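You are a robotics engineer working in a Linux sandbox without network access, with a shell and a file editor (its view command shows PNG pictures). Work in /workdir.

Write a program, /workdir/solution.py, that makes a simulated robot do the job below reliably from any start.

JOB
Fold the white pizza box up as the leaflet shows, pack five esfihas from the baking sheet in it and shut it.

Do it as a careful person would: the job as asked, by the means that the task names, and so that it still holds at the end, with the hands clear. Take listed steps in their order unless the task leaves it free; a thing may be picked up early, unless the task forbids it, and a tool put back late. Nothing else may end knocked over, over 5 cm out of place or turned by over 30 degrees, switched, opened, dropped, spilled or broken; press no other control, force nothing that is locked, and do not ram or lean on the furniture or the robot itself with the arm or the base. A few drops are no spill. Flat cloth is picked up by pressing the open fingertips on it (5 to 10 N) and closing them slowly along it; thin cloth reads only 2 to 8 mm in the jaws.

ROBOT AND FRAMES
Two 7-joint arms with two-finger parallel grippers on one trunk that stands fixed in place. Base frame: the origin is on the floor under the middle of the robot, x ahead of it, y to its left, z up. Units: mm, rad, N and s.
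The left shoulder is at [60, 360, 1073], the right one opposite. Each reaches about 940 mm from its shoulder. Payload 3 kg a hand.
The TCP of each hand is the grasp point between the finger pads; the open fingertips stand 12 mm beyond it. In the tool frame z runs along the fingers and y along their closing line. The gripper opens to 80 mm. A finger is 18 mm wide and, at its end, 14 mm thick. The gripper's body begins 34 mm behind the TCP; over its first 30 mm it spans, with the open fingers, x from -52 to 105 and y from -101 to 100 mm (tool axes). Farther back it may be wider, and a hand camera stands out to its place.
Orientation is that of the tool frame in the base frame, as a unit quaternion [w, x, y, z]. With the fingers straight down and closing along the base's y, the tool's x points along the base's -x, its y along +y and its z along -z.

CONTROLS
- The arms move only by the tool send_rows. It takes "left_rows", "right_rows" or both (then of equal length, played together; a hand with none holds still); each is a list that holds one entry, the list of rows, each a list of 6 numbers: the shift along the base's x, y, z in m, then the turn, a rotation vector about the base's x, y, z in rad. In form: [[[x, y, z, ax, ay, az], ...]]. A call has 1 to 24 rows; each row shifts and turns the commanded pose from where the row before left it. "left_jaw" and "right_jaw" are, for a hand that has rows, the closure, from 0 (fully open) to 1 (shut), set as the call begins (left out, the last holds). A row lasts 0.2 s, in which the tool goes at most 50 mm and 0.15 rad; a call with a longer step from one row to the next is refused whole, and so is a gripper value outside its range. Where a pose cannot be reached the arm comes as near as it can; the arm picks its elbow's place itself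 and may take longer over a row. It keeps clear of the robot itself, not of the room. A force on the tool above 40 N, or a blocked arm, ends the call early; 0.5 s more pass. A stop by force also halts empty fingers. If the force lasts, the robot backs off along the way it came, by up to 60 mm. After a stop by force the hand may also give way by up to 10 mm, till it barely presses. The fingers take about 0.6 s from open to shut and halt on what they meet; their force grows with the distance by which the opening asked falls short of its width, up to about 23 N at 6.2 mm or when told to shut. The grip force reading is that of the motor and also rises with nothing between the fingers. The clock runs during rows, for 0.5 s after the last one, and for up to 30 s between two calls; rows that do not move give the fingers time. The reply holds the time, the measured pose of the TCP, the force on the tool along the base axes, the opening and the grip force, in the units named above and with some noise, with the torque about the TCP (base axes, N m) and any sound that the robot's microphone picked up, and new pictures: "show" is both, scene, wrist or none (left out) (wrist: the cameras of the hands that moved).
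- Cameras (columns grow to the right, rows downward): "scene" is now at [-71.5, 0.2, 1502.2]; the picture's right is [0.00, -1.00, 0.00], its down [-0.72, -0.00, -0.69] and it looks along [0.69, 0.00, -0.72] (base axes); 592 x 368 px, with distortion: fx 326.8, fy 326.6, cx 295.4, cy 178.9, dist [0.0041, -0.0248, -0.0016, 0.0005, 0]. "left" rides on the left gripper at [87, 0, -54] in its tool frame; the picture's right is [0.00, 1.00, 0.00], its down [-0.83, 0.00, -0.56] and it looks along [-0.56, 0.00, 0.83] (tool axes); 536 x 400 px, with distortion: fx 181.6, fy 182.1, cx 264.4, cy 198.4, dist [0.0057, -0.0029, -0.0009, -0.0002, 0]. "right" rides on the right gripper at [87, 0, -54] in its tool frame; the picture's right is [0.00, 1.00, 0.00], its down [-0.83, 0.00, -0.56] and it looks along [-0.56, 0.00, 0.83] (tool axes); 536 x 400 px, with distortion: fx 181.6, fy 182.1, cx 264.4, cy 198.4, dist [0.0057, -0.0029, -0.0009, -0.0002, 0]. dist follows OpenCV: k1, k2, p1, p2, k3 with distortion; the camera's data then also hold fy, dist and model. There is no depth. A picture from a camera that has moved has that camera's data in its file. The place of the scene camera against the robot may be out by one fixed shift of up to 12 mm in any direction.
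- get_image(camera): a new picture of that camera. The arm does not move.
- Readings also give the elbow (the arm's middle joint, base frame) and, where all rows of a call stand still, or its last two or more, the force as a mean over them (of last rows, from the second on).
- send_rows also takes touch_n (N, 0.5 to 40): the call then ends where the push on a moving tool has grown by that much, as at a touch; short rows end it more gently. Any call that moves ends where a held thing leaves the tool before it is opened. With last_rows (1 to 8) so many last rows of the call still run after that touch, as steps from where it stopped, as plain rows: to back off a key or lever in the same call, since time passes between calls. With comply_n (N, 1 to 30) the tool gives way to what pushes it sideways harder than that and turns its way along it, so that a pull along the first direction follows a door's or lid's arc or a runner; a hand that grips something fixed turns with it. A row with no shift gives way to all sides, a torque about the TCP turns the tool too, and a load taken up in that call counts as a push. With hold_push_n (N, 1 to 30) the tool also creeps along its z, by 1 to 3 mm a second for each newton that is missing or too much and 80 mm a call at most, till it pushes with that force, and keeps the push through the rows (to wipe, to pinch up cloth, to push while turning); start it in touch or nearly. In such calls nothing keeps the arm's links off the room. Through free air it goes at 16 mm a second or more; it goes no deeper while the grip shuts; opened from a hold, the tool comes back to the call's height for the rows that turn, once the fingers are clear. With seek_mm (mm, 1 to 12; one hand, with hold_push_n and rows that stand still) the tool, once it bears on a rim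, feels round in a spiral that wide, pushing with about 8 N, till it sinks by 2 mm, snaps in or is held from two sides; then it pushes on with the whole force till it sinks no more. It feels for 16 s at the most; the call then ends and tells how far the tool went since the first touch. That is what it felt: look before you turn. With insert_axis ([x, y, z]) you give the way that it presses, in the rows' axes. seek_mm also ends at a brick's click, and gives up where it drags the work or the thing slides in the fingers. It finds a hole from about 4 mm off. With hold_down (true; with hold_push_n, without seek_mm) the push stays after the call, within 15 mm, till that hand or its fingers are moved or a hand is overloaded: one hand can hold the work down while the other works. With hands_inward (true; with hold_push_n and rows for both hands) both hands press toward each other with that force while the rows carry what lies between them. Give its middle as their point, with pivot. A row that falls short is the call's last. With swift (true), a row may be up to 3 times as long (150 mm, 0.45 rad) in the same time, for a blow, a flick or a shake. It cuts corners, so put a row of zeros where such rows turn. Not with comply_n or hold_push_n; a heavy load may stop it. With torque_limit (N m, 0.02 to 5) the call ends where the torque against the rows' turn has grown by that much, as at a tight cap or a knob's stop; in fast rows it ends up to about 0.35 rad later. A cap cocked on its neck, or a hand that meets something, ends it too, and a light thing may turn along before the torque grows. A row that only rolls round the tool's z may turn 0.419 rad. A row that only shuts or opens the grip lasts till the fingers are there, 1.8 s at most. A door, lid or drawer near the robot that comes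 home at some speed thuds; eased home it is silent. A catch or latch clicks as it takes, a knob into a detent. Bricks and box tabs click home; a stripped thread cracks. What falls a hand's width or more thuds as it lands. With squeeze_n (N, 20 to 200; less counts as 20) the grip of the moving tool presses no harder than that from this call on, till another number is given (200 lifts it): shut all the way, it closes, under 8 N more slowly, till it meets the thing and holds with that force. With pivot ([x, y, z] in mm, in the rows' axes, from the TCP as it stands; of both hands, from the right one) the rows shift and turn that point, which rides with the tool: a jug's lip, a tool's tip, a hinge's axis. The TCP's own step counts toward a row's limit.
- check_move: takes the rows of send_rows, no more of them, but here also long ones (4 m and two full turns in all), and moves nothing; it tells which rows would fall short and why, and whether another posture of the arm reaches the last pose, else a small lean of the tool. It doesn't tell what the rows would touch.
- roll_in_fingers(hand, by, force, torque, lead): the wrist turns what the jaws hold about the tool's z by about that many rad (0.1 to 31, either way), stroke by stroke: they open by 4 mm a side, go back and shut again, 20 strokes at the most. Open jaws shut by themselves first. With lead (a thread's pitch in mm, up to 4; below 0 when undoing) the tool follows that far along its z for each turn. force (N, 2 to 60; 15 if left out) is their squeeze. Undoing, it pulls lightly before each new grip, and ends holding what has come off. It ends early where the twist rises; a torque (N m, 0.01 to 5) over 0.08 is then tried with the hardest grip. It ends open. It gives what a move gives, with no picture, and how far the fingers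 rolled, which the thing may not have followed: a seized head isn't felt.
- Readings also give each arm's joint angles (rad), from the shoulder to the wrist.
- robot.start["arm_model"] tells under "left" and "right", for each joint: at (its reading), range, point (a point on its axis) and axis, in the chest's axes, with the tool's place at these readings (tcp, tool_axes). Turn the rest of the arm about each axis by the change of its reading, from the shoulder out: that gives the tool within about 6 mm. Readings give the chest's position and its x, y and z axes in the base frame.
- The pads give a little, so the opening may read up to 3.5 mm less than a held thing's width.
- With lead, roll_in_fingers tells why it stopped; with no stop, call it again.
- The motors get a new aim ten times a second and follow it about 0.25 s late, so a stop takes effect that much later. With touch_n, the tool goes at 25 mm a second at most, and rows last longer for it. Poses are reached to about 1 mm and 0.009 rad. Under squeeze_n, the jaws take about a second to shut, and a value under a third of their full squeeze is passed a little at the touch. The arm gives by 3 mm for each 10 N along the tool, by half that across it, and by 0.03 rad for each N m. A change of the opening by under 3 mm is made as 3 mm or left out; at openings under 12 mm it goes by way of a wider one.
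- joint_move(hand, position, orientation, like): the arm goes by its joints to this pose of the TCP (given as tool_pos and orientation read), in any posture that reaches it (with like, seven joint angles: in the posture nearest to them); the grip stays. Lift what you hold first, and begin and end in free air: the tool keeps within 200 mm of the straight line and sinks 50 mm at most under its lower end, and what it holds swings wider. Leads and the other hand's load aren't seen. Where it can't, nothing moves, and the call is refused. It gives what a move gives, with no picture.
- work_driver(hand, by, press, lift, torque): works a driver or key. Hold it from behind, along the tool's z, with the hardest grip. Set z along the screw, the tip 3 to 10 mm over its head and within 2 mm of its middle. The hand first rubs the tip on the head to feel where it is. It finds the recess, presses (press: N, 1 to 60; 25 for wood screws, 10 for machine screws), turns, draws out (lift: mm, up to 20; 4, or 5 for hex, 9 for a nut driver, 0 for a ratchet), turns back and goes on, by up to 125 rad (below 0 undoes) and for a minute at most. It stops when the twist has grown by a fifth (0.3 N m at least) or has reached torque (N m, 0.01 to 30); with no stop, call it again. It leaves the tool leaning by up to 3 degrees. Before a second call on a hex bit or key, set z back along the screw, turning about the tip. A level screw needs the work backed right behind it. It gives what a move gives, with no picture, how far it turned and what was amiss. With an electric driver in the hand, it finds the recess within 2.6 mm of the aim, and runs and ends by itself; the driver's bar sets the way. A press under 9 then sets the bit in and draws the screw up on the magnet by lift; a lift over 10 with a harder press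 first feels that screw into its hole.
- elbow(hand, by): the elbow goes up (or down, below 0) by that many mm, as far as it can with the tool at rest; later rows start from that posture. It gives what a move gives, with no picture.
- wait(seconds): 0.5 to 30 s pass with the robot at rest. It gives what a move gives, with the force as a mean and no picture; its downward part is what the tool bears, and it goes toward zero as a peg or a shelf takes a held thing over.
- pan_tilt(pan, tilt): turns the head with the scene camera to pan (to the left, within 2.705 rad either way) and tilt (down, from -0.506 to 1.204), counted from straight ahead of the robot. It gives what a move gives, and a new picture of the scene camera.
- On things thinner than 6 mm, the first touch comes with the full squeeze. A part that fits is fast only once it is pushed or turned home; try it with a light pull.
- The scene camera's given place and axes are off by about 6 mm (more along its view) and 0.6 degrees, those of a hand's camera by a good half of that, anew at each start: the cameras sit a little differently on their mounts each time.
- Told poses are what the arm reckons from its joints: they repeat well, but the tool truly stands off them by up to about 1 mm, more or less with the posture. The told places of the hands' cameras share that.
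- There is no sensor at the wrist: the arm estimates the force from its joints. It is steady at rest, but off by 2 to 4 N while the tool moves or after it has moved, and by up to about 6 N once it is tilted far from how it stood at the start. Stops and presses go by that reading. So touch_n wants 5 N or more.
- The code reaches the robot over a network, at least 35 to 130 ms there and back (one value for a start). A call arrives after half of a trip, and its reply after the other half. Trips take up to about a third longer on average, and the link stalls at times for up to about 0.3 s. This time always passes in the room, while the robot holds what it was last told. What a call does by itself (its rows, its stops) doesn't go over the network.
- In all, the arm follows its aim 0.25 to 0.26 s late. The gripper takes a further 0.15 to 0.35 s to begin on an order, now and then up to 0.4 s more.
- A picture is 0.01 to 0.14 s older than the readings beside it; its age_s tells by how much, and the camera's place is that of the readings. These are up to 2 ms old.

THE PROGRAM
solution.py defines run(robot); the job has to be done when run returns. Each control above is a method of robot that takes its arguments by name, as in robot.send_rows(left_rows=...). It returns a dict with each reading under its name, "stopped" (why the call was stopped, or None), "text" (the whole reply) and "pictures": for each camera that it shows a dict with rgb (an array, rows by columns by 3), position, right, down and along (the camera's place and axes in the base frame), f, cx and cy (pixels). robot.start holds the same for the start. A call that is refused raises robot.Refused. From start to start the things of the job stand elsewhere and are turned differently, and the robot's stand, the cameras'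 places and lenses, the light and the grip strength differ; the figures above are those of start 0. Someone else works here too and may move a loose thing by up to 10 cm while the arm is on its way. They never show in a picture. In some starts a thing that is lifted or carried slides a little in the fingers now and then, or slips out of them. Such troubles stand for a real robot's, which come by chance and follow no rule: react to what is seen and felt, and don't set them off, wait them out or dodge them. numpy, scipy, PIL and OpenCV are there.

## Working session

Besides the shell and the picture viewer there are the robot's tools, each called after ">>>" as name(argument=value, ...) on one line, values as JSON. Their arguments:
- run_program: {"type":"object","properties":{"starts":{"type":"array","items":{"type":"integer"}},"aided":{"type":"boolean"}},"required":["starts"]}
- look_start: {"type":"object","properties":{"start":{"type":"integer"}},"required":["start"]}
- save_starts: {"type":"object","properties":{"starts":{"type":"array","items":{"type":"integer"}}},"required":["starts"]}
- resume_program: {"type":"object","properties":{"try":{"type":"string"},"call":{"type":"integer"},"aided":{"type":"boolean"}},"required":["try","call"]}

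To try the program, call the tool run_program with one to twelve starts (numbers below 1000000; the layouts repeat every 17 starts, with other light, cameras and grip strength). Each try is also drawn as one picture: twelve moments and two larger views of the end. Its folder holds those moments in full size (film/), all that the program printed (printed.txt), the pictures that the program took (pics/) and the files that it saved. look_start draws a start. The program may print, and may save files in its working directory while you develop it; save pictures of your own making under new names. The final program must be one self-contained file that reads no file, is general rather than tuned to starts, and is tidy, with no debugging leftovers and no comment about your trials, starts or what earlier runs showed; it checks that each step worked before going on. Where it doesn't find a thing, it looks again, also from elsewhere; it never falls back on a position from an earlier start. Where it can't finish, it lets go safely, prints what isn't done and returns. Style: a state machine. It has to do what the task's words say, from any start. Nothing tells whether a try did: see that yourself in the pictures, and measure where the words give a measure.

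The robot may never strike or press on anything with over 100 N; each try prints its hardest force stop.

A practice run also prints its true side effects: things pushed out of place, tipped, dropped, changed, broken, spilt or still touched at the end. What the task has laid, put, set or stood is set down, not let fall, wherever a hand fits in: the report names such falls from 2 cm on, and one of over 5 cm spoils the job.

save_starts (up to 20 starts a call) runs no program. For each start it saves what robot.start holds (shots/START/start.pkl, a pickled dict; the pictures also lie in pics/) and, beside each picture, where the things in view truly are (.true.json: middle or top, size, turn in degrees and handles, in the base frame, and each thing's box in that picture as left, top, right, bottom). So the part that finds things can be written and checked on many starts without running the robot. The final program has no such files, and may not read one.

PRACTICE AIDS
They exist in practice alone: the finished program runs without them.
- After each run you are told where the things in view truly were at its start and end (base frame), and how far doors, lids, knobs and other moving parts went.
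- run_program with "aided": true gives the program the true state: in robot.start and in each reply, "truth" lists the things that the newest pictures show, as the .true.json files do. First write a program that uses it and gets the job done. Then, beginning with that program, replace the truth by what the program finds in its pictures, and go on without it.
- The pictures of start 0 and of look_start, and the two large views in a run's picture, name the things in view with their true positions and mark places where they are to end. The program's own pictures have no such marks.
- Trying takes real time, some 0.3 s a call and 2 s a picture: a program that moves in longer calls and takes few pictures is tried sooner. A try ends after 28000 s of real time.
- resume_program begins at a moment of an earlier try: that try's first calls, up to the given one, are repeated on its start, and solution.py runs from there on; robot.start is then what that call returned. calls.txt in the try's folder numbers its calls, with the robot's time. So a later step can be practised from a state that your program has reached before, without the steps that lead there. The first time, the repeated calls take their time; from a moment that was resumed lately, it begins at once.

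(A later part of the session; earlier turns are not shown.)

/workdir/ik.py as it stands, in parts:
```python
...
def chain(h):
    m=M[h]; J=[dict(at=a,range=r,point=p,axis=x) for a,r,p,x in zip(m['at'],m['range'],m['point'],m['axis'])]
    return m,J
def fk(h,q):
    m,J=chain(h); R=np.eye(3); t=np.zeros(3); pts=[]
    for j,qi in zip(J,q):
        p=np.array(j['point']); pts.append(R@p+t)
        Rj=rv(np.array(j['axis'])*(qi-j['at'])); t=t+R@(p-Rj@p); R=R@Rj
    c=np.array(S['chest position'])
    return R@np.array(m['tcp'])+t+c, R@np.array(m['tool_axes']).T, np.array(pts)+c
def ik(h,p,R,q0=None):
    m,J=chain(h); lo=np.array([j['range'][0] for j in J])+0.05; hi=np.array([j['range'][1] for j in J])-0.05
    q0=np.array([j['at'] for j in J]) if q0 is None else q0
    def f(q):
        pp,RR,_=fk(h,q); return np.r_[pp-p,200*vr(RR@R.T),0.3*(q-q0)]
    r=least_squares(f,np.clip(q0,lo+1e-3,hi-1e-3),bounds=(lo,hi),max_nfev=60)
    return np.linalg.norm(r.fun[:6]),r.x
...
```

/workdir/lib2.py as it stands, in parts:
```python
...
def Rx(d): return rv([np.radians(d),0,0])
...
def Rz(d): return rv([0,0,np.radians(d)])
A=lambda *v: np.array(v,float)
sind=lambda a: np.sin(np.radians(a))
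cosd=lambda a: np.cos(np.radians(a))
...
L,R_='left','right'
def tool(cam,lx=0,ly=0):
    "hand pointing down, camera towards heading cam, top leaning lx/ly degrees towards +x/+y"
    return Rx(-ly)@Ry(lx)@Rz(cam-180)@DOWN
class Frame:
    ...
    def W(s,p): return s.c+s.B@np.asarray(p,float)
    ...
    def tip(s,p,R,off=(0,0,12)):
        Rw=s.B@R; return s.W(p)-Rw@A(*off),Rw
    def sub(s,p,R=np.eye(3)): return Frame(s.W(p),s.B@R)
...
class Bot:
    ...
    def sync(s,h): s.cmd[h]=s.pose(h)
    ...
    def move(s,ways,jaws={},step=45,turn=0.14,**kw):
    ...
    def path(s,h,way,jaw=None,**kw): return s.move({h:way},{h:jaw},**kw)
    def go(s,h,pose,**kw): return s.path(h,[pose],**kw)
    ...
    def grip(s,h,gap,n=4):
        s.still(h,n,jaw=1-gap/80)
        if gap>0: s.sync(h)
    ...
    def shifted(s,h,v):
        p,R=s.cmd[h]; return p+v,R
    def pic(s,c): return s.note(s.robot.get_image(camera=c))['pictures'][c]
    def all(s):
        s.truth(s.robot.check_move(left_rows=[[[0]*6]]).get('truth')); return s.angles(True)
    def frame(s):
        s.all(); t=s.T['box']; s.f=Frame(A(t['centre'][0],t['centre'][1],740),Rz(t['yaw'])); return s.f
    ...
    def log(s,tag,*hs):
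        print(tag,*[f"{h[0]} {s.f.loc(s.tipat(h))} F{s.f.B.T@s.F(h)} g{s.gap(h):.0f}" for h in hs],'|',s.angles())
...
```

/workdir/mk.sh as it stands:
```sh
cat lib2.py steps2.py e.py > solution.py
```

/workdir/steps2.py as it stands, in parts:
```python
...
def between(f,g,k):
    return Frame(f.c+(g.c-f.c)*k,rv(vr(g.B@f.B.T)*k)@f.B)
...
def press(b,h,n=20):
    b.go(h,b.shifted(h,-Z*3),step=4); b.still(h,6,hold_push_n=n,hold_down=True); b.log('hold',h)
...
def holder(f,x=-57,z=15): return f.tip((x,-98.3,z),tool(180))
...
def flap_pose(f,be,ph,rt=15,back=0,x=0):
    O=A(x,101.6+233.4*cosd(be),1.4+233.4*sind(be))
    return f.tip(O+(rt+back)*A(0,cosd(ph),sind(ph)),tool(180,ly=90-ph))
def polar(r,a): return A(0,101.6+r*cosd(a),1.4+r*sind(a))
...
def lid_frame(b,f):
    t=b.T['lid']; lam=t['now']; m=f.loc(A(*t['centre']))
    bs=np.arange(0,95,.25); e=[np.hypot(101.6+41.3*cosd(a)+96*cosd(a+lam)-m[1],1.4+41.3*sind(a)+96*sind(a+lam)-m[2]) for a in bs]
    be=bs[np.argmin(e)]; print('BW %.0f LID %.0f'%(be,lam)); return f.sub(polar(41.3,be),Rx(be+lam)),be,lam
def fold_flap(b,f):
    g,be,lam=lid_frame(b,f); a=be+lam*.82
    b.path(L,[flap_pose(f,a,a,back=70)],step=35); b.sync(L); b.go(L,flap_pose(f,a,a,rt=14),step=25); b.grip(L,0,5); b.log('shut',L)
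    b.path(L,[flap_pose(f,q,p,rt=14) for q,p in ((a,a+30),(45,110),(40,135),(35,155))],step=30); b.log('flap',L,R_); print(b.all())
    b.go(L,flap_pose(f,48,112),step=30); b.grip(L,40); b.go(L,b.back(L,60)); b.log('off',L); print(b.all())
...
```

View /workdir/runs/053_start13/film.png

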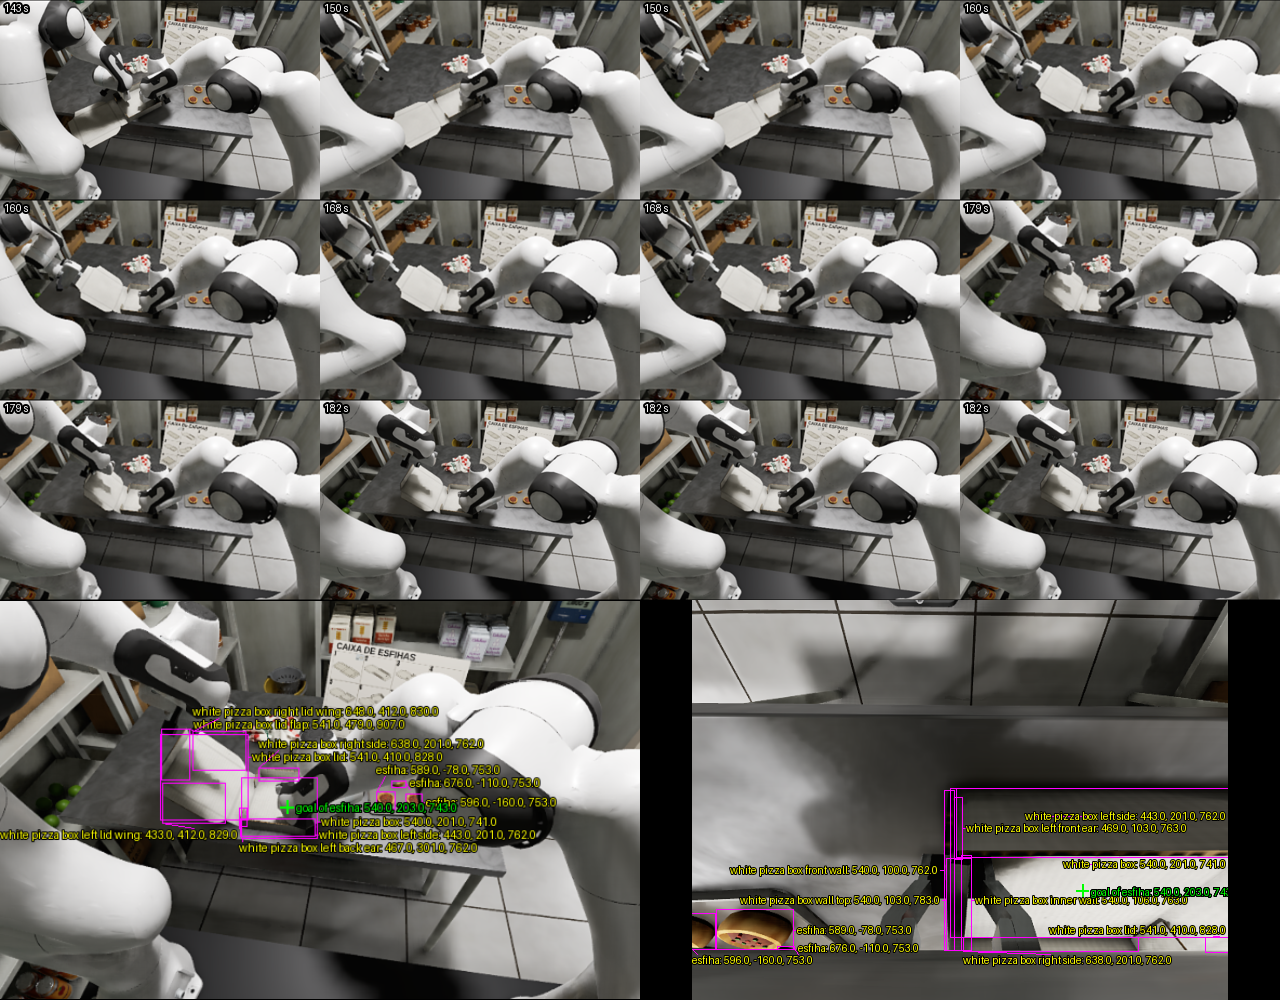

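```bash
cd /workdir
cat >> steps2.py <<'E'
def wing_gt(g,s,th,rt=14,u=110,om=20,back=0):
    d=A(s*cosd(th),0,sind(th)); z=-(cosd(om)*d+sind(om)*Y); x=cosd(om)*Y-sind(om)*d
    return g.tip(A(s*91.8,u,0)+rt*d-back*z,np.c_[x,np.cross(z,x),z])
E
cat > tmp/t.py <<'E'
import sys; sys.path.insert(0,'.')
from ik import *
exec(open('steps2.py').read())
for cx,yaw in ((540,0),(620,0),(580,-25),(580,-45)):
  f=Frame((cx,200,740),Rz(yaw)); g=f.sub(polar(41.3,32),Rx(41))
  for s in (1,-1):
    q=None; out=[]
    for th in (70,30,60,90,118):
        p,R=wing_gt(g,s,th,om=20,back=40 if th==30 else 0); e,q=ik('left',p,R,q)
        pts=fk('left',q)[2]
        out.append(f"{th}: e{e:.0f} w{pts[5].round(-1).astype(int)} q4 {q[3]:.1f} q6 {q[5]:.1f} q7 {q[6]:.1f}")
    print(cx,yaw,s,*out[1::3])
print([j['range'] for j in chain('left')[1]])
E
python3 tmp/t.py
```

```text
540 0 1 30: e18 w[ 780  390 1070] q4 0.5 q6 2.2 q7 -1.1 118: e228 w[ 770  330 1070] q4 0.2 q6 2.0 q7 -1.6
540 0 -1 30: e15 w[210 500 970] q4 3.0 q6 0.6 q7 -1.1 118: e0 w[ 510  410 1080] q4 2.3 q6 1.9 q7 -0.4
620 0 1 30: e73 w[ 780  380 1080] q4 0.5 q6 2.1 q7 -1.1 118: e175 w[ 770  340 1060] q4 0.2 q6 1.8 q7 -1.6
620 0 -1 30: e1 w[280 480 960] q4 2.8 q6 0.8 q7 -1.1 118: e0 w[ 580  410 1080] q4 2.0 q6 2.1 q7 -0.5
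580 -25 1 30: e83 w[ 770  240 1070] q4 0.5 q6 1.9 q7 -1.5 118: e160 w[ 770  340 1060] q4 0.2 q6 1.6 q7 -2.1
580 -25 -1 30: e0 w[330 460 950] q4 2.7 q6 -0.5 q7 -3.2 118: e0 w[ 570  320 1050] q4 2.0 q6 1.0 q7 -1.8
580 -45 1 30: e91 w[ 740  140 1060] q4 0.5 q6 1.8 q7 -1.7 118: e128 w[ 770  300 1050] q4 0.2 q6 1.4 q7 -2.6
580 -45 -1 30: e0 w[520 640 940] q4 1.9 q6 -0.5 q7 -1.4 118: e0 w[ 630  340 1070] q4 1.8 q6 1.2 q7 -1.4
[[-2.86234, 2.86234], [-1.72788, 1.72788], [-2.86234, 2.86234], [0.10472, 3.03687], [-2.86234, 2.86234], [-0.57596, 3.12414], [-3.64774, 2.07694]]
```

```bash
cd /workdir; cat > tmp/t.py <<'E'
import sys; sys.path.insert(0,'.')
from ik import *
exec(open('steps2.py').read())
def tr(h,way,tag):
    q=None; out=[]
    for p,R in way:
        e,q=ik(h,p,R,q); out.append(f"e{e:.0f}/q4 {q[3]:.1f}/q6 {q[5]:.1f}/q7 {q[6]:.1f}")
    print(tag,*out[1:],sep='  ')
for cx,yaw,s in ((540,30,1),(580,30,1),(580,45,1),(580,-25,-1),(580,-15,-1),(620,-15,-1)):
    f=Frame((cx,200,740),Rz(yaw)); g=f.sub(polar(41.3,32),Rx(41))
    tr('left',[wing_gt(g,s,th,om=20,back=40 if th==30 else 0) for th in (70,30,60,90,118)],(cx,yaw,s))
def vp(f,s,psi,om,cam):
    g=f.sub((0,101.6,42.7),Rx(180-psi)); z0=A(-s*sind(35),0,cosd(35)); z=cosd(om)*z0-sind(om)*Y; x=cam*(cosd(om)*Y+sind(om)*z0)
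    return g.tip((s*98,150,12),np.c_[x,np.cross(z,x),z])
for yaw in (15,30,45):
    f=Frame((560,200,740),Rz(yaw))
    tr('left',[vp(f,1,p,o,1) for p,o in ((25,10),(25,0),(62,20),(90,40),(138,60))],('Lfront',yaw))
    tr('left',[vp(f,1,p,o,-1) for p,o in ((25,10),(25,0),(62,0))],('Lhinge',yaw))
    tr('right',[vp(f,-1,p,o,1) for p,o in ((25,10),(25,0),(62,30))],('Rfront',yaw))
E
python3 tmp/t.py
```

```text
(540, 30, 1)  e0/q4 1.5/q6 1.8/q7 -0.7  e0/q4 2.0/q6 1.2/q7 -0.8  e0/q4 2.4/q6 0.8/q7 -0.7  e0/q4 2.6/q6 0.5/q7 -0.1
(580, 30, 1)  e0/q4 1.3/q6 1.9/q7 -0.7  e0/q4 1.9/q6 1.3/q7 -0.8  e0/q4 2.3/q6 0.8/q7 -0.7  e0/q4 2.5/q6 0.5/q7 -0.2
(580, 45, 1)  e0/q4 1.7/q6 1.7/q7 -0.6  e0/q4 2.1/q6 1.2/q7 -0.7  e0/q4 2.4/q6 0.8/q7 -0.5  e0/q4 2.6/q6 0.6/q7 -0.1
(580, -25, -1)  e0/q4 2.7/q6 -0.5/q7 -3.2  e0/q4 2.6/q6 -0.5/q7 -3.1  e0/q4 2.4/q6 0.3/q7 -2.1  e0/q4 2.0/q6 1.0/q7 -1.8
(580, -15, -1)  e0/q4 2.6/q6 0.3/q7 -0.8  e0/q4 2.6/q6 0.7/q7 -0.9  e0/q4 2.4/q6 1.2/q7 -0.9  e0/q4 2.0/q6 1.6/q7 -0.8
(620, -15, -1)  e0/q4 2.5/q6 0.3/q7 -0.7  e0/q4 2.4/q6 0.7/q7 -0.8  e0/q4 2.3/q6 1.1/q7 -0.9  e0/q4 1.9/q6 1.6/q7 -0.9
('Lfront', 15)  e0/q4 1.4/q6 1.5/q7 1.5  e0/q4 1.6/q6 1.5/q7 1.0  e0/q4 1.8/q6 1.5/q7 0.7  e0/q4 1.8/q6 1.7/q7 0.1
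('Lhinge', 15)  e0/q4 1.5/q6 1.3/q7 -1.4  e0/q4 1.6/q6 1.4/q7 -2.0
('Rfront', 15)  e0/q4 1.9/q6 0.8/q7 -0.0  e0/q4 1.7/q6 1.1/q7 -0.6
('Lfront', 30)  e0/q4 1.6/q6 1.3/q7 1.6  e0/q4 1.9/q6 1.3/q7 1.1  e0/q4 2.1/q6 1.3/q7 0.7  e0/q4 2.2/q6 1.6/q7 -0.0
('Lhinge', 30)  e0/q4 1.7/q6 1.1/q7 -1.3  e0/q4 1.9/q6 1.2/q7 -2.0
('Rfront', 30)  e0/q4 2.0/q6 0.6/q7 -0.1  e0/q4 1.9/q6 0.8/q7 -0.7
('Lfront', 45)  e0/q4 1.8/q6 1.2/q7 1.6  e0/q4 2.1/q6 1.2/q7 1.1  e0/q4 2.3/q6 1.1/q7 0.8  e0/q4 2.5/q6 1.4/q7 -0.1
('Lhinge', 45)  e0/q4 1.9/q6 0.9/q7 -1.3  e0/q4 2.1/q6 1.0/q7 -2.1
('Rfront', 45)  e0/q4 2.0/q6 0.4/q7 -0.1  e0/q4 2.0/q6 0.6/q7 -0.8
```

```bash
cd /workdir; cat >> steps2.py <<'E'
def carry(b,f0,f):
    b.go(R_,b.shifted(R_,Z*12)); b.sync(R_)
    b.path(R_,[holder(between(f0,f,k).sub((0,0,2))) for k in (0,.33,.66,1)],step=20); b.f=f
    b.go(R_,holder(f)); press(b,R_)
def twist_wing(b,f,s):
    g,be,lam=lid_frame(b,f); W=lambda th,**k: wing_gt(g,s,th,**k)
    b.path(L,[W(80,back=130),W(35,back=60)],jaw=0.05); b.sync(L)
    b.go(L,W(35),step=25); b.grip(L,0,5); b.log('shut',L)
    b.path(L,[W(t) for t in (60,85,105,119)]); b.log('wing',L,R_); print(b.all())
    b.path(L,[W(t) for t in (95,66)]); b.grip(L,40); b.go(L,W(66,back=70)); b.go(L,W(85,back=130)); b.log('off',L)
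E
cat > e.py <<'E'
def run(robot):
    b=Bot(robot); f0=b.frame(); b.pic('scene')
    b.go(L,b.shifted(L,Z*120))
    f=Frame((560,200,740),Rz(30)); carry(b,f0,f); b.pic('scene'); twist_wing(b,f,1)
    f0=f; f=Frame((610,200,740),Rz(-15)); carry(b,f0,f); b.pic('scene'); twist_wing(b,f,-1)
    f0=f; f=Frame((560,200,740),Rz(0)); carry(b,f0,f); b.pic('scene')
    b.go(L,flap_pose(f,55,60,back=110),jaw=0)
    fold_flap(b,f); b.pic('scene')
E
./mk.sh
```

```text
(no output)
```

>>> resume_program(try="053_start13", call=108, aided=true)

```text
start 13: the program ran to its end; ended at 242 s after 50 calls; force stops 0; side effects: esfiha box front is still touched; esfiha box inner is still touched; picture: runs/056_start13/film.png
truly, at the start (base frame, mm): white pizza box middle [590.0, 247.0, 741.0], turned -6.0 degrees; esfiha middle [684.0, -195.0, 753.0], turned 75.0 degrees; white pizza box inside top [590.0, 249.0, 743.0], turned -6.0 degrees; esfiha middle [604.0, -242.0, 753.0], turned 5.0 degrees; esfiha middle [589.0, -78.0, 753.0], turned -75.0 degrees; esfiha middle [596.0, -160.0, 753.0], turned 145.0 degrees; esfiha middle [676.0, -110.0, 753.0], turned -145.0 degrees; white pizza box back wall middle [603.0, 369.0, 741.0], turned to -0.0 degrees (shut 90.0, open 0.0); white pizza box left side middle [473.0, 260.0, 741.0], turned to 0.0 degrees (shut 90.0, open 0.0); baking sheet middle [638.0, -156.0, 745.0], turned 5.0 degrees; white pizza box right side middle [706.0, 234.0, 741.0], turned to 0.0 degrees (shut 90.0, open 0.0); white pizza box left back ear middle [487.0, 381.0, 741.0], turned to 0.0 degrees (shut 90.0, open 0.0); white pizza box front wall middle [576.0, 126.0, 741.0], turned to -0.0 degrees (shut 90.0, open 0.0);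 white pizza box right back ear middle [719.0, 355.0, 741.0], turned to 0.0 degrees (shut 90.0, open 0.0); white pizza box wall top middle [573.0, 102.0, 741.0], turned to 0.0 degrees (shut 90.0, open 0.0); white pizza box left front ear middle [460.0, 137.0, 741.0], turned to 0.0 degrees (shut 90.0, open 0.0)
truly, at the end (base frame, mm): white pizza box middle [561.0, 202.0, 741.0], turned 0.0 degrees; esfiha middle [684.0, -195.0, 753.0], turned 75.0 degrees; white pizza box inside top [561.0, 203.0, 743.0], turned 0.0 degrees; esfiha middle [589.0, -78.0, 753.0], turned -75.0 degrees; esfiha middle [596.0, -160.0, 753.0], turned 145.0 degrees; esfiha middle [676.0, -110.0, 753.0], turned -145.0 degrees; white pizza box left front ear middle [489.0, 104.0, 763.0], turned to 89.5 degrees (shut 90.0, open 0.0); white pizza box inner wall middle [560.0, 107.0, 763.0], turned to 99.5 degrees (shut 90.0, open 0.0); white pizza box front wall middle [560.0, 100.0, 762.0], turned to 89.6 degrees (shut 90.0, open 0.0); white pizza box wall top middle [560.0, 103.0, 783.0], turned to 81.1 degrees (shut 90.0, open 0.0); white pizza box lid flap middle [561.0, 478.0, 909.0], turned to 58.9 degrees (shut 90.0, open 0.0); white pizza box left side middle [463.0, 202.0, 762.0], turned to 88.5 degrees (shut 90.0, open 0.0); white pizza box lid middle [561.0, 410.0, 828.0], turned to 9.4 degrees (shut 90.0, open 0.0); white pizza box right side middle [658.0, 202.0, 762.0], turned to 88.4 degrees (shut 90.0, open 0.0); white pizza box left lid wing middle [461.0, 403.0, 840.0], turned to 59.0 degrees (shut 90.0, open 0.0); white pizza box right lid wing middle [661.0, 403.0, 840.0], turned to 58.5 degrees (shut 90.0, open 0.0)
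truly, parts that move: white pizza box back wall turns from 90 (shut) to 0 (open) degrees: -0 at the start, -3.1 to 90.6 on the way, 30.6 at the end; white pizza box left side turns from 90 (shut) to 0 (open) degrees: 0 at the start, 0 to 88.6 on the way, 88.5 at the end; white pizza box right side turns from 90 (shut) to 0 (open) degrees: 0 at the start, 0 to 90.2 on the way, 88.4 at the end; white pizza box left back ear turns from 90 (shut) to 0 (open) degrees: 0 at the start, 0 to 90.1 on the way, 86.8 at the end; white pizza box front wall turns from 90 (shut) to 0 (open) degrees: -0 at the start, -0 to 90.5 on the way, 89.6 at the end; white pizza box right back ear turns from 90 (shut) to 0 (open) degrees: 0 at the start, 0 to 90.1 on the way, 85.4 at the end; white pizza box wall top turns from 90 (shut) to 0 (open) degrees: 0 at the start, 0 to 81.1 on the way, 81.1 at the end; white pizza box left front ear turns from 90 (shut) to 0 (open) degrees: 0 at the start, 0 to 89.9 on the way, 89.5 at the end
hold r [-55.8 -97.9  14.9] F[-5.2 -1.4 19.2] g9 | BW=32 RBE=86 box 559 201 741 y30 t0
BW 37 LID 9
shut l [103.8 205.6 111. ] F[ 1.3 -2.5  0.2] g3 | RW=34 box 559 201 742 y31 t0
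wing l [ 84.9 202.1 113.6] F[ 0.4 -0.8  0.3] g3 r [-54.1 -97.3  14.3] F[-1.1  1.2 19.6] g9 | LID=11 RW=118 box 561 202 742 y30 t0
LFE=90 IW=100 FW=90 WT=81 FL=1 LS=88 LID=11 RW=118 RBE=86 box 561 202 742 y30 t0
off l [103.2 143.4 231.7] F[-0.5 -2.1  0.5] g41 | LID=9 RW=59 box 560 202 741 y31 t0
hold r [-56.8 -97.2  14.2] F[-2.5 -4.6 20.1] g9 | box 609 202 741 y-15 t0
BW 32 LID 9
shut l [-103.9  216.1  102.2] F[-1.3  1.8  1. ] g3 | LID=8 LW=35 box 610 202 741 y-15 t0
wing l [-86.  213.3 104.9] F[-3.3  1.   3. ] g3 r [-55.9 -95.5  14. ] F[-0.8 -1.9 20.6] g9 | LID=10 LW=118 box 610 203 741 y-15 t0
LFE=90 IW=100 FW=90 WT=81 FL=1 LS=88 LID=10 RS=88 LBE=87 LW=118 RW=58 BW=31 box 610 203 741 y-15 t0
off l [-103.   165.9  226.4] F[-0.5  0.7 -0.8] g40 | LW=59 box 611 203 742 y-15 t0
hold r [-56.2 -97.3  13.7] F[-2.2 -1.8 21.2] g9 | box 560 201 741 y0 t0
BW 30 LID 9
shut l [ -0.7 298.8 152.1] F[0.5 1.4 0.9] g3 | FL=-1 box 560 201 741 y0 t0
flap l [ -0.  281.5 141.7] F[-2.4  2.8  3.2] g3 r [-55.6 -96.9  13.5] F[-1.   0.  18.9] g9 | FL=118 box 560 201 741 y0 t0
LFE=90 IW=100 FW=90 WT=81 FL=118 LS=88 LID=10 RS=88 LBE=87 LW=59 RW=58 box 560 201 741 y0 t0
off l [ -0.4 230.2 243.4] F[-0.3 -0.3 -0.5] g40 | FL=59 box 561 202 741 y0 t0
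LFE=90 IW=100 FW=90 WT=81 FL=59 LS=88 LID=9 RS=88 LBE=87 LW=59 RW=58 box 561 202 741 y0 t0
```

```bash
cd /workdir
cat >> steps2.py <<'E'
def vpose(f,s,be,lam,xu,n,u,om,G=46,tau=35):
    g=f.sub(polar(41.3,be),Rx(be+lam)); z0=A(-s*sind(tau),0,cosd(tau)); y0=A(s*cosd(tau),0,sind(tau))
    z=cosd(om)*z0-sind(om)*Y; x=-(cosd(om)*Y+sind(om)*z0); R=np.c_[x,np.cross(z,x),z]
    return g.tip(A(s*xu,u,n-1.35)-z0*(6*sind(om)+3-3*cosd(om)),R,(0,-np.sign(R[:,1]@y0)*G/2,12))
def cage(b,f):
    g,be,lam=lid_frame(b,f); J=1-46/80
    b.path(L,[vpose(f,1,be+25,lam,84,-12,270,60),vpose(f,1,be,lam,84,-14,240,55)],jaw=J); b.sync(L)
    b.path(L,[vpose(f,1,be,lam,84,-14,160,55),vpose(f,1,be,lam,84,0,160,55)],step=25); b.log('behind',L)
    b.path(L,[vpose(f,1,p,q,84,0,u,om) for p,q,u,om in ((50,13,160,50),(70,18,158,40),(90,26,155,25))],step=25); b.log('leaning',L,R_); print(b.all())
    b.go(R_,b.shifted(R_,Z*10)); b.grip(R_,46); b.sync(R_)
    b.path(R_,[f.tip((-57,-105,70),tool(180)),f.tip((-150,-120,170),tool(160)),vpose(f,-1,90,26,130,-50,150,30),vpose(f,-1,90,26,84,-25,150,30)]); b.sync(R_)
    b.go(R_,vpose(f,-1,90,26,84,-1,150,30),step=15); b.log('caged',L,R_); b.pic('scene')
    both=lambda st,**k: b.move({L:[vpose(f,1,90,q,x,n,150,om*.8) for q,x,n,om in st],R_:[vpose(f,-1,90,q,x,n,150,om) for q,x,n,om in st]},**k)
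    both([(28,84,0,30),(30,56,0,30)],step=8); b.log('squeezed',L,R_); print(b.all())
    both([(42,56,0,20),(50,56,0,12)],step=10); b.log('mid',L,R_); print(b.all())
    both([(58,56,0,5),(66,56,0,0)],step=10); b.log('in',L,R_); print(b.all())
    both([(66,76,0,0),(76,76,0,0)],step=10); b.log('down',L,R_); print(b.all())
    both([(76,80,-60,0)],step=15); b.log('off',L,R_); print(b.all()); b.pic('scene')
E
cat > e.py <<'E'
def run(robot):
    b=Bot(robot); f0=b.frame()
    b.go(L,b.shifted(L,A(0,60,60)))
    f=Frame((560,200,740),Rz(30)); carry(b,f0,f); b.pic('scene')
    cage(b,f)
E
./mk.sh; tail -3 runs/056_start13/calls.txt
```

```text
156 241.5 s send_rows
157 241.6 s check_move
158 241.6 s get_image
```

>>> resume_program(try="056_start13", call=158, aided=true)

```text
start 13: the program ran to its end; ended at 274 s after 28 calls; force stops 1, the hardest at 40 N; side effects: esfiha box lid is still touched; picture: runs/057_start13/film.png
truly, at the start (base frame, mm): white pizza box middle [590.0, 247.0, 741.0], turned -6.0 degrees; esfiha middle [684.0, -195.0, 753.0], turned 75.0 degrees; white pizza box inside top [590.0, 249.0, 743.0], turned -6.0 degrees; esfiha middle [604.0, -242.0, 753.0], turned 5.0 degrees; esfiha middle [589.0, -78.0, 753.0], turned -75.0 degrees; esfiha middle [596.0, -160.0, 753.0], turned 145.0 degrees; esfiha middle [676.0, -110.0, 753.0], turned -145.0 degrees; white pizza box back wall middle [603.0, 369.0, 741.0], turned to -0.0 degrees (shut 90.0, open 0.0); white pizza box left side middle [473.0, 260.0, 741.0], turned to 0.0 degrees (shut 90.0, open 0.0); baking sheet middle [638.0, -156.0, 745.0], turned 5.0 degrees; white pizza box right side middle [706.0, 234.0, 741.0], turned to 0.0 degrees (shut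 90.0, open 0.0); white pizza box left back ear middle [487.0, 381.0, 741.0], turned to 0.0 degrees (shut 90.0, open 0.0); white pizza box front wall middle [576.0, 126.0, 741.0], turned to -0.0 degrees (shut 90.0, open 0.0); white pizza box right back ear middle [719.0, 355.0, 741.0], turned to 0.0 degrees (shut 90.0, open 0.0); white pizza box wall top middle [573.0, 102.0, 741.0], turned to 0.0 degrees (shut 90.0, open 0.0); white pizza box left front ear middle [460.0, 137.0, 741.0], turned to 0.0 degrees (shut 90.0, open 0.0)
truly, at the end (base frame, mm): esfiha middle [684.0, -195.0, 753.0], turned 75.0 degrees; esfiha middle [604.0, -242.0, 753.0], turned 5.0 degrees; esfiha middle [589.0, -78.0, 753.0], turned -75.0 degrees; esfiha middle [596.0, -160.0, 753.0], turned 145.0 degrees; esfiha middle [676.0, -110.0, 753.0], turned -145.0 degrees; white pizza box lid flap middle [552.0, 150.0, 852.0], turned to 61.1 degrees (shut 90.0, open 0.0); white pizza box left lid wing middle [410.0, 169.0, 815.0], turned to 15.9 degrees (shut 90.0, open 0.0); white pizza box left front ear middle [515.0, 77.0, 763.0], turned to 89.9 degrees (shut 90.0, open 0.0); white pizza box left side middle [439.0, 144.0, 762.0], turned to 88.2 degrees (shut 90.0, open 0.0); white pizza box right lid wing middle [587.0, 289.0, 815.0], turned to 15.5 degrees (shut 90.0, open 0.0); white pizza box lid middle [496.0, 233.0, 817.0], turned to 101.8 degrees (shut 90.0, open 0.0); white pizza box inner wall middle [572.0, 120.0, 764.0], turned to 98.4 degrees (shut 90.0, open 0.0); white pizza box back wall middle [455.0, 293.0, 758.0], turned to 51.4 degrees (shut 90.0, open 0.0); checked towel middle [868.0, 296.0, 757.0], its own corners [[789.0, 386.0, 757.0], [871.0, 420.0, 743.0],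 [948.0, 365.0, 742.0], [812.0, 201.0, 765.0]], 24% lying open; baking sheet middle [638.0, -156.0, 745.0], turned 5.0 degrees; leaflet middle [929.0, -68.0, 873.0], turned -101.0 degrees
truly, parts that move: white pizza box back wall turns from 90 (shut) to 0 (open) degrees: -0 at the start, -0 to 51.4 on the way, 51.4 at the end; white pizza box left side turns from 90 (shut) to 0 (open) degrees: 0 at the start, 0 to 88.6 on the way, 88.2 at the end; white pizza box right side turns from 90 (shut) to 0 (open) degrees: 0 at the start, 0 to 88.5 on the way, 88.3 at the end; white pizza box left back ear turns from 90 (shut) to 0 (open) degrees: 0 at the start, 0 to 86.9 on the way, 86.8 at the end; white pizza box front wall turns from 90 (shut) to 0 (open) degrees: -0 at the start, -0 to 89.7 on the way, 89.4 at the end; white pizza box right back ear turns from 90 (shut) to 0 (open) degrees: 0 at the start, 0 to 85.6 on the way, 85.3 at the end; white pizza box wall top turns from 90 (shut) to 0 (open) degrees: 0 at the start, 0 to 81.1 on the way, 80.5 at the end; white pizza box left front ear turns from 90 (shut) to 0 (open) degrees: 0 at the start, 0 to 89.9 on the way, 89.9 at the end
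hold r [-56.  -98.4  13.3] F[-5.  -4.  18.2] g9 | LBE=87 RW=58 box 560 200 741 y30 t0
BW 41 LID 9
  STOP stopped in row 5 (left hand): the force on the tool passed its limit at 40 N (the readings are from after the stop); the
behind l [109.1 257.5 161.3] F[0.6 4.7 4. ] g46 | FL=88 LID=41 box 562 197 741 y30 t0
leaning l [104.5  23.4 177.8] F[-0.9 -0.6  2.4] g46 r [-55.9 -98.4  13.1] F[0.7 2.  2.6] g9 | FL=76 LID=106 box 558 200 742 y31 t0
LFE=90 IW=99 FW=90 WT=81 FL=76 LS=88 LID=106 RS=88 RW=58 box 558 200 742 y31 t0
caged l [104.3  23.4 177.4] F[-0.1 -0.6  0.4] g46 r [-104.2   28.2  174.4] F[ 0.9 -0.2  1.9] g46 | FL=66 LID=102 RBE=85 box 556 209 741 y35 t0
squeezed l [ 76.4  17.2 166.8] F[ 0.6 -0.1  0. ] g46 r [-76.3  19.1 167.8] F[-0.4 -0.5  2. ] g46 | FL=63 LID=97 box 529 217 742 y38 t0
LFE=90 IW=98 WT=80 FL=63 LS=88 LID=97 RS=88 LW=59 RW=58 box 529 217 742 y38 t0
mid l [ 75.4 -22.3 130.3] F[ 0.1 -0.5  1. ] g46 r [-74.6 -20.  131.3] F[ 1.5 -0.6  0.9] g46 | FL=61 LID=101 LW=42 RW=42 box 532 212 741 y39 t0
LFE=90 IW=98 WT=80 FL=61 LS=88 LID=101 RS=88 LW=43 RW=42 box 532 212 741 y39 t0
in l [ 74.7 -41.   92.2] F[ 0.3  0.7 -0.9] g46 r [-74.1 -40.1  96.6] F[-1.9  1.2 10.9] g46 | LID=110 LW=7 RW=7 box 534 211 741 y37 t0
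LFE=90 IW=98 WT=80 FL=61 LS=88 LID=110 RS=88 LW=7 RW=7 box 534 211 741 y37 t0
  SHORT right [ 0.5  3.3 14.6] 1 
down l [ 94.5 -48.7  67.3] F[-0.4  0.5  0. ] g46 r [-92.7 -44.   82.1] F[-2.7  2.3 33.7] g49 | LW=-6 RW=-7 box 521 202 741 y35 t0
LFE=90 IW=98 FW=89 WT=80 FL=61 LS=88 RS=88 LW=-6 RW=-7 box 521 202 741 y35 t0
  SHORT right [  0.6  -3.6 -15.3] 1 
off l [ 98.6 -33.9 124.6] F[ 0.1 -0.3 -1.3] g46 r [-100.2  -35.9  110.5] F[1.4 1.6 2.8] g46 | LID=102 LW=16 RW=16 box 519 199 741 y34 t0
LFE=90 IW=98 WT=80 FL=61 LS=88 LID=102 RS=88 LW=16 RW=16 box 519 199 741 y34 t0
```

View /workdir/runs/057_start13/film.png

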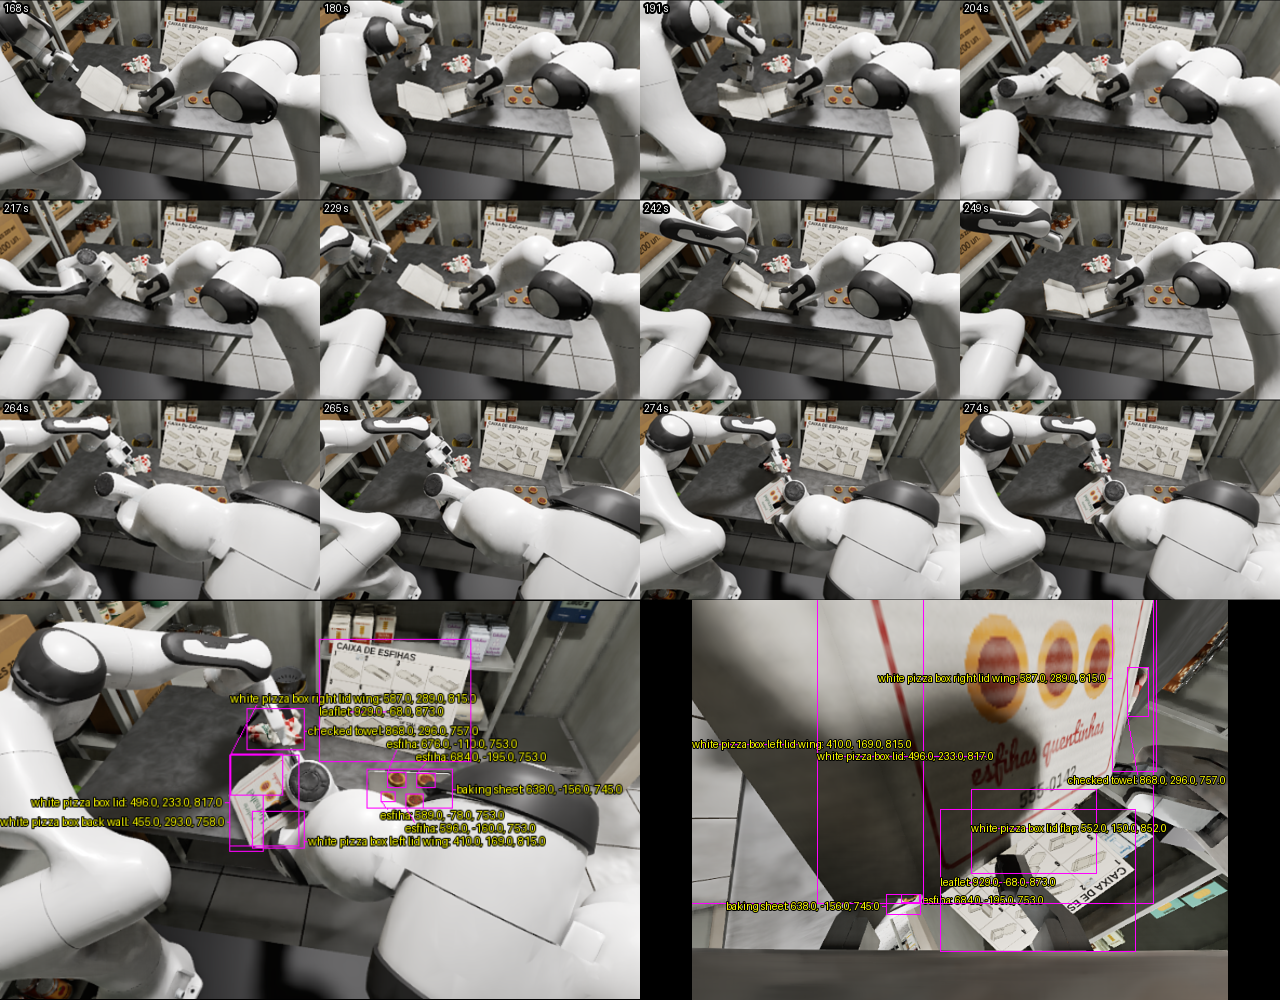

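```bash
cd /workdir
sed -i 's/    g,be,lam=lid_frame(b,f); J=1-46\/80/    be,lam=31,9; J=1-46\/80/' steps2.py; ./mk.sh
```

```text
(no output)
```

>>> resume_program(try="056_start13", call=158, aided=true)

```text
start 13: the program ran to its end; ended at 274 s after 28 calls; force stops 0; side effects: esfiha box lid is still touched; picture: runs/058_start13/film.png
truly, at the start (base frame, mm): white pizza box middle [590.0, 247.0, 741.0], turned -6.0 degrees; esfiha middle [684.0, -195.0, 753.0], turned 75.0 degrees; white pizza box inside top [590.0, 249.0, 743.0], turned -6.0 degrees; esfiha middle [604.0, -242.0, 753.0], turned 5.0 degrees; esfiha middle [589.0, -78.0, 753.0], turned -75.0 degrees; esfiha middle [596.0, -160.0, 753.0], turned 145.0 degrees; esfiha middle [676.0, -110.0, 753.0], turned -145.0 degrees; white pizza box back wall middle [603.0, 369.0, 741.0], turned to -0.0 degrees (shut 90.0, open 0.0); white pizza box left side middle [473.0, 260.0, 741.0], turned to 0.0 degrees (shut 90.0, open 0.0); baking sheet middle [638.0, -156.0, 745.0], turned 5.0 degrees; white pizza box right side middle [706.0, 234.0, 741.0], turned to 0.0 degrees (shut 90.0, open 0.0); white pizza box left back ear middle [487.0, 381.0, 741.0], turned to 0.0 degrees (shut 90.0, open 0.0); white pizza box front wall middle [576.0, 126.0, 741.0], turned to -0.0 degrees (shut 90.0, open 0.0); white pizza box right back ear middle [719.0, 355.0, 741.0], turned to 0.0 degrees (shut 90.0, open 0.0); white pizza box wall top middle [573.0, 102.0, 741.0], turned to 0.0 degrees (shut 90.0, open 0.0); white pizza box left front ear middle [460.0, 137.0, 741.0], turned to 0.0 degrees (shut 90.0, open 0.0)
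truly, at the end (base frame, mm): white pizza box middle [568.0, 51.0, 747.0], turned -18.0 degrees; esfiha middle [681.0, -224.0, 753.0], turned 73.0 degrees; white pizza box inside top [569.0, 53.0, 748.0], turned -18.0 degrees; esfiha middle [596.0, -185.0, 753.0], turned 143.0 degrees; esfiha middle [676.0, -138.0, 753.0], turned -147.0 degrees; white pizza box lid middle [611.0, 191.0, 865.0], turned to 43.2 degrees (shut 90.0, open 0.0); white pizza box right lid wing middle [702.0, 148.0, 871.0], turned to 58.5 degrees (shut 90.0, open 0.0); white pizza box left lid wing middle [511.0, 209.0, 868.0], turned to 56.7 degrees (shut 90.0, open 0.0); white pizza box left side middle [476.0, 81.0, 766.0], turned to 88.5 degrees (shut 90.0, open 0.0); white pizza box lid flap middle [610.0, 193.0, 973.0], turned to 46.7 degrees (shut 90.0, open 0.0); white pizza box left back ear middle [528.0, 169.0, 763.0], turned to 86.6 degrees (shut 90.0, open 0.0); white pizza box back wall middle [604.0, 163.0, 756.0], turned to 41.6 degrees (shut 90.0, open 0.0); white pizza box right back ear middle [669.0, 125.0, 765.0], turned to 85.5 degrees (shut 90.0, open 0.0); white pizza box wall top middle [539.0, -41.0, 792.0], turned to 80.5 degrees (shut 90.0, open 0.0); white pizza box inner wall middle [540.0, -38.0, 773.0], turned to 98.3 degrees (shut 90.0, open 0.0); white pizza box front wall middle [538.0, -45.0, 772.0], turned to 89.4 degrees (shut 90.0, open 0.0)
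truly, parts that move: white pizza box back wall turns from 90 (shut) to 0 (open) degrees: -0 at the start, -0 to 58.7 on the way, 41.6 at the end; white pizza box left side turns from 90 (shut) to 0 (open) degrees: 0 at the start, 0 to 88.5 on the way, 88.5 at the end; white pizza box right side turns from 90 (shut) to 0 (open) degrees: 0 at the start, 0 to 88.4 on the way, 88.4 at the end; white pizza box left back ear turns from 90 (shut) to 0 (open) degrees: 0 at the start, 0 to 86.9 on the way, 86.6 at the end; white pizza box front wall turns from 90 (shut) to 0 (open) degrees: -0 at the start, -0 to 89.7 on the way, 89.4 at the end; white pizza box right back ear turns from 90 (shut) to 0 (open) degrees: 0 at the start, 0 to 86.3 on the way, 85.5 at the end; white pizza box wall top turns from 90 (shut) to 0 (open) degrees: 0 at the start, 0 to 81.1 on the way, 80.5 at the end; white pizza box left front ear turns from 90 (shut) to 0 (open) degrees: 0 at the start, 0 to 89.5 on the way, 89.5 at the end
hold r [-55.5 -98.2  13.4] F[-5.6 -2.7 19.5] g9 | LBE=87 BW=32 box 560 201 741 y30 t0
behind l [107.  255.2 130.6] F[-1.   0.7 -0.4] g46 | box 560 201 741 y30 t0
leaning l [105.   24.7 178.4] F[-0.1  1.4 -0.2] g46 r [-55.2 -98.   13.2] F[-0.4 -1.1 17.7] g9 | LID=26 box 560 201 742 y30 t0
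LFE=90 IW=99 FW=90 WT=81 FL=59 LS=88 LID=26 RS=88 RW=58 box 560 201 742 y30 t0
caged l [105.4  24.8 178.1] F[ 0.5  0.1 -0.9] g46 r [-104.4   27.6  174.3] F[0.7 2.  2.5] g46 | FL=56 LID=13 BW=56 RBE=86 box 575 83 741 y-2 t0
squeezed l [ 79.1  18.9 167.7] F[ 3.8  0.8 -1. ] g45 r [-76.3  19.3 169. ] F[-3.1 -1.6  3.5] g46 | FL=49 BW=59 box 566 78 741 y-6 t0
LFE=90 FL=49 LS=88 LID=13 RS=88 LW=59 RW=58 LBE=87 BW=59 RBE=86 box 566 78 741 y-6 t0
mid l [ 77.  -20.5 131.8] F[3.1 0.2 0.8] g46 r [-75.4 -20.  132.7] F[-2.9  0.4  7. ] g46 | FL=47 LID=71 BW=17 box 581 68 742 y-11 t0
LFE=90 WT=80 FL=47 LS=88 LID=71 LW=60 RW=58 LBE=87 BW=17 RBE=86 box 581 68 742 y-11 t0
in l [ 75.1 -40.4  93.2] F[0.3 0.1 0.6] g46 r [-74.4 -41.   92.7] F[-0.5 -0.3  3.2] g46 | LID=49 LW=57 BW=40 box 567 53 747 y-17 t3
LFE=90 WT=80 FL=47 LS=88 LID=49 LW=57 RW=58 LBE=87 BW=40 RBE=86 box 567 53 747 y-17 t3
down l [ 95.6 -47.   68.3] F[1.  0.3 0.3] g46 r [-94.2 -46.9  67.3] F[ 2.4 -0.9  2.6] g46 | LID=45 BW=42 box 569 52 747 y-18 t2
LFE=90 IW=98 WT=80 LS=88 LID=45 LW=57 RW=58 LBE=87 BW=42 RBE=86 box 569 52 747 y-18 t2
off l [ 98.9 -32.7 126.3] F[-0.  -0.8 -0.8] g46 r [-98.2 -33.5 125.6] F[0.7 0.8 1.4] g46 | LID=43 box 568 51 747 y-18 t2
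LFE=90 WT=80 FL=47 LS=88 LID=43 LW=57 RW=58 LBE=87 BW=42 RBE=86 box 568 51 747 y-18 t2
```

```bash
cd /workdir
cat >> steps2.py <<'E'
def flatten_wing(b,f,s,be=31,lam=9):
    J=lambda g:1-g/80
    V=lambda p,q,x,n,u,om,G=44,tau=35: vpose(f,s,p,q,x,n,u,om,G,tau)
    b.path(L,[V(be+25,lam,84,-12,290,60),V(be,lam,84,-14,245,55)],jaw=J(44)); b.sync(L)
    b.path(L,[V(be,lam,84,-14,160,55),V(be,lam,84,0,160,55)],step=25)
    b.path(L,[V(p,q,84,0,u,om) for p,q,u,om in ((50,13,160,50),(70,18,155,40),(90,24,150,25))],step=25); b.log('leaning',L,R_)
    for G,tau,x in ((44,35,86),(32,50,79),(22,85,70)):
        b.go(L,V(90,24,x-G*cosd(tau),0,150,25,G,tau),jaw=J(G),step=8,turn=0.1); b.log('fold',L,R_); print(b.all())
    b.go(L,V(90,24,68,0,150,25,5.4,88),jaw=1,step=2); b.log('flat',L,R_); print(b.all())
    b.go(L,V(90,24,74,0,150,25,60,85),jaw=J(60),step=6); b.sync(L)
    b.path(L,[V(p,q,74,n,150,25,60,85) for p,q,n in ((70,18,0),(50,14,0),(be+3,lam,-8))],step=30)
    b.path(L,[V(be+3,lam,150,-8,150,25,60,85),V(be+20,lam,160,0,260,50,60,60)]); b.log('off',L,R_); print(b.all())
E
cat > e.py <<'E'
def run(robot):
    b=Bot(robot); f0=b.frame()
    b.go(L,b.shifted(L,A(0,60,60)))
    f=Frame((560,200,740),Rz(30)); carry(b,f0,f); b.pic('scene')
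    flatten_wing(b,f,1); b.pic('scene')
    f0=f; f=Frame((610,200,740),Rz(-20)); b.go(L,b.shifted(L,A(0,60,60))); carry(b,f0,f); b.pic('scene')
    flatten_wing(b,f,-1); b.pic('scene'); print(b.all())
E
./mk.sh
```

```text
(no output)
```

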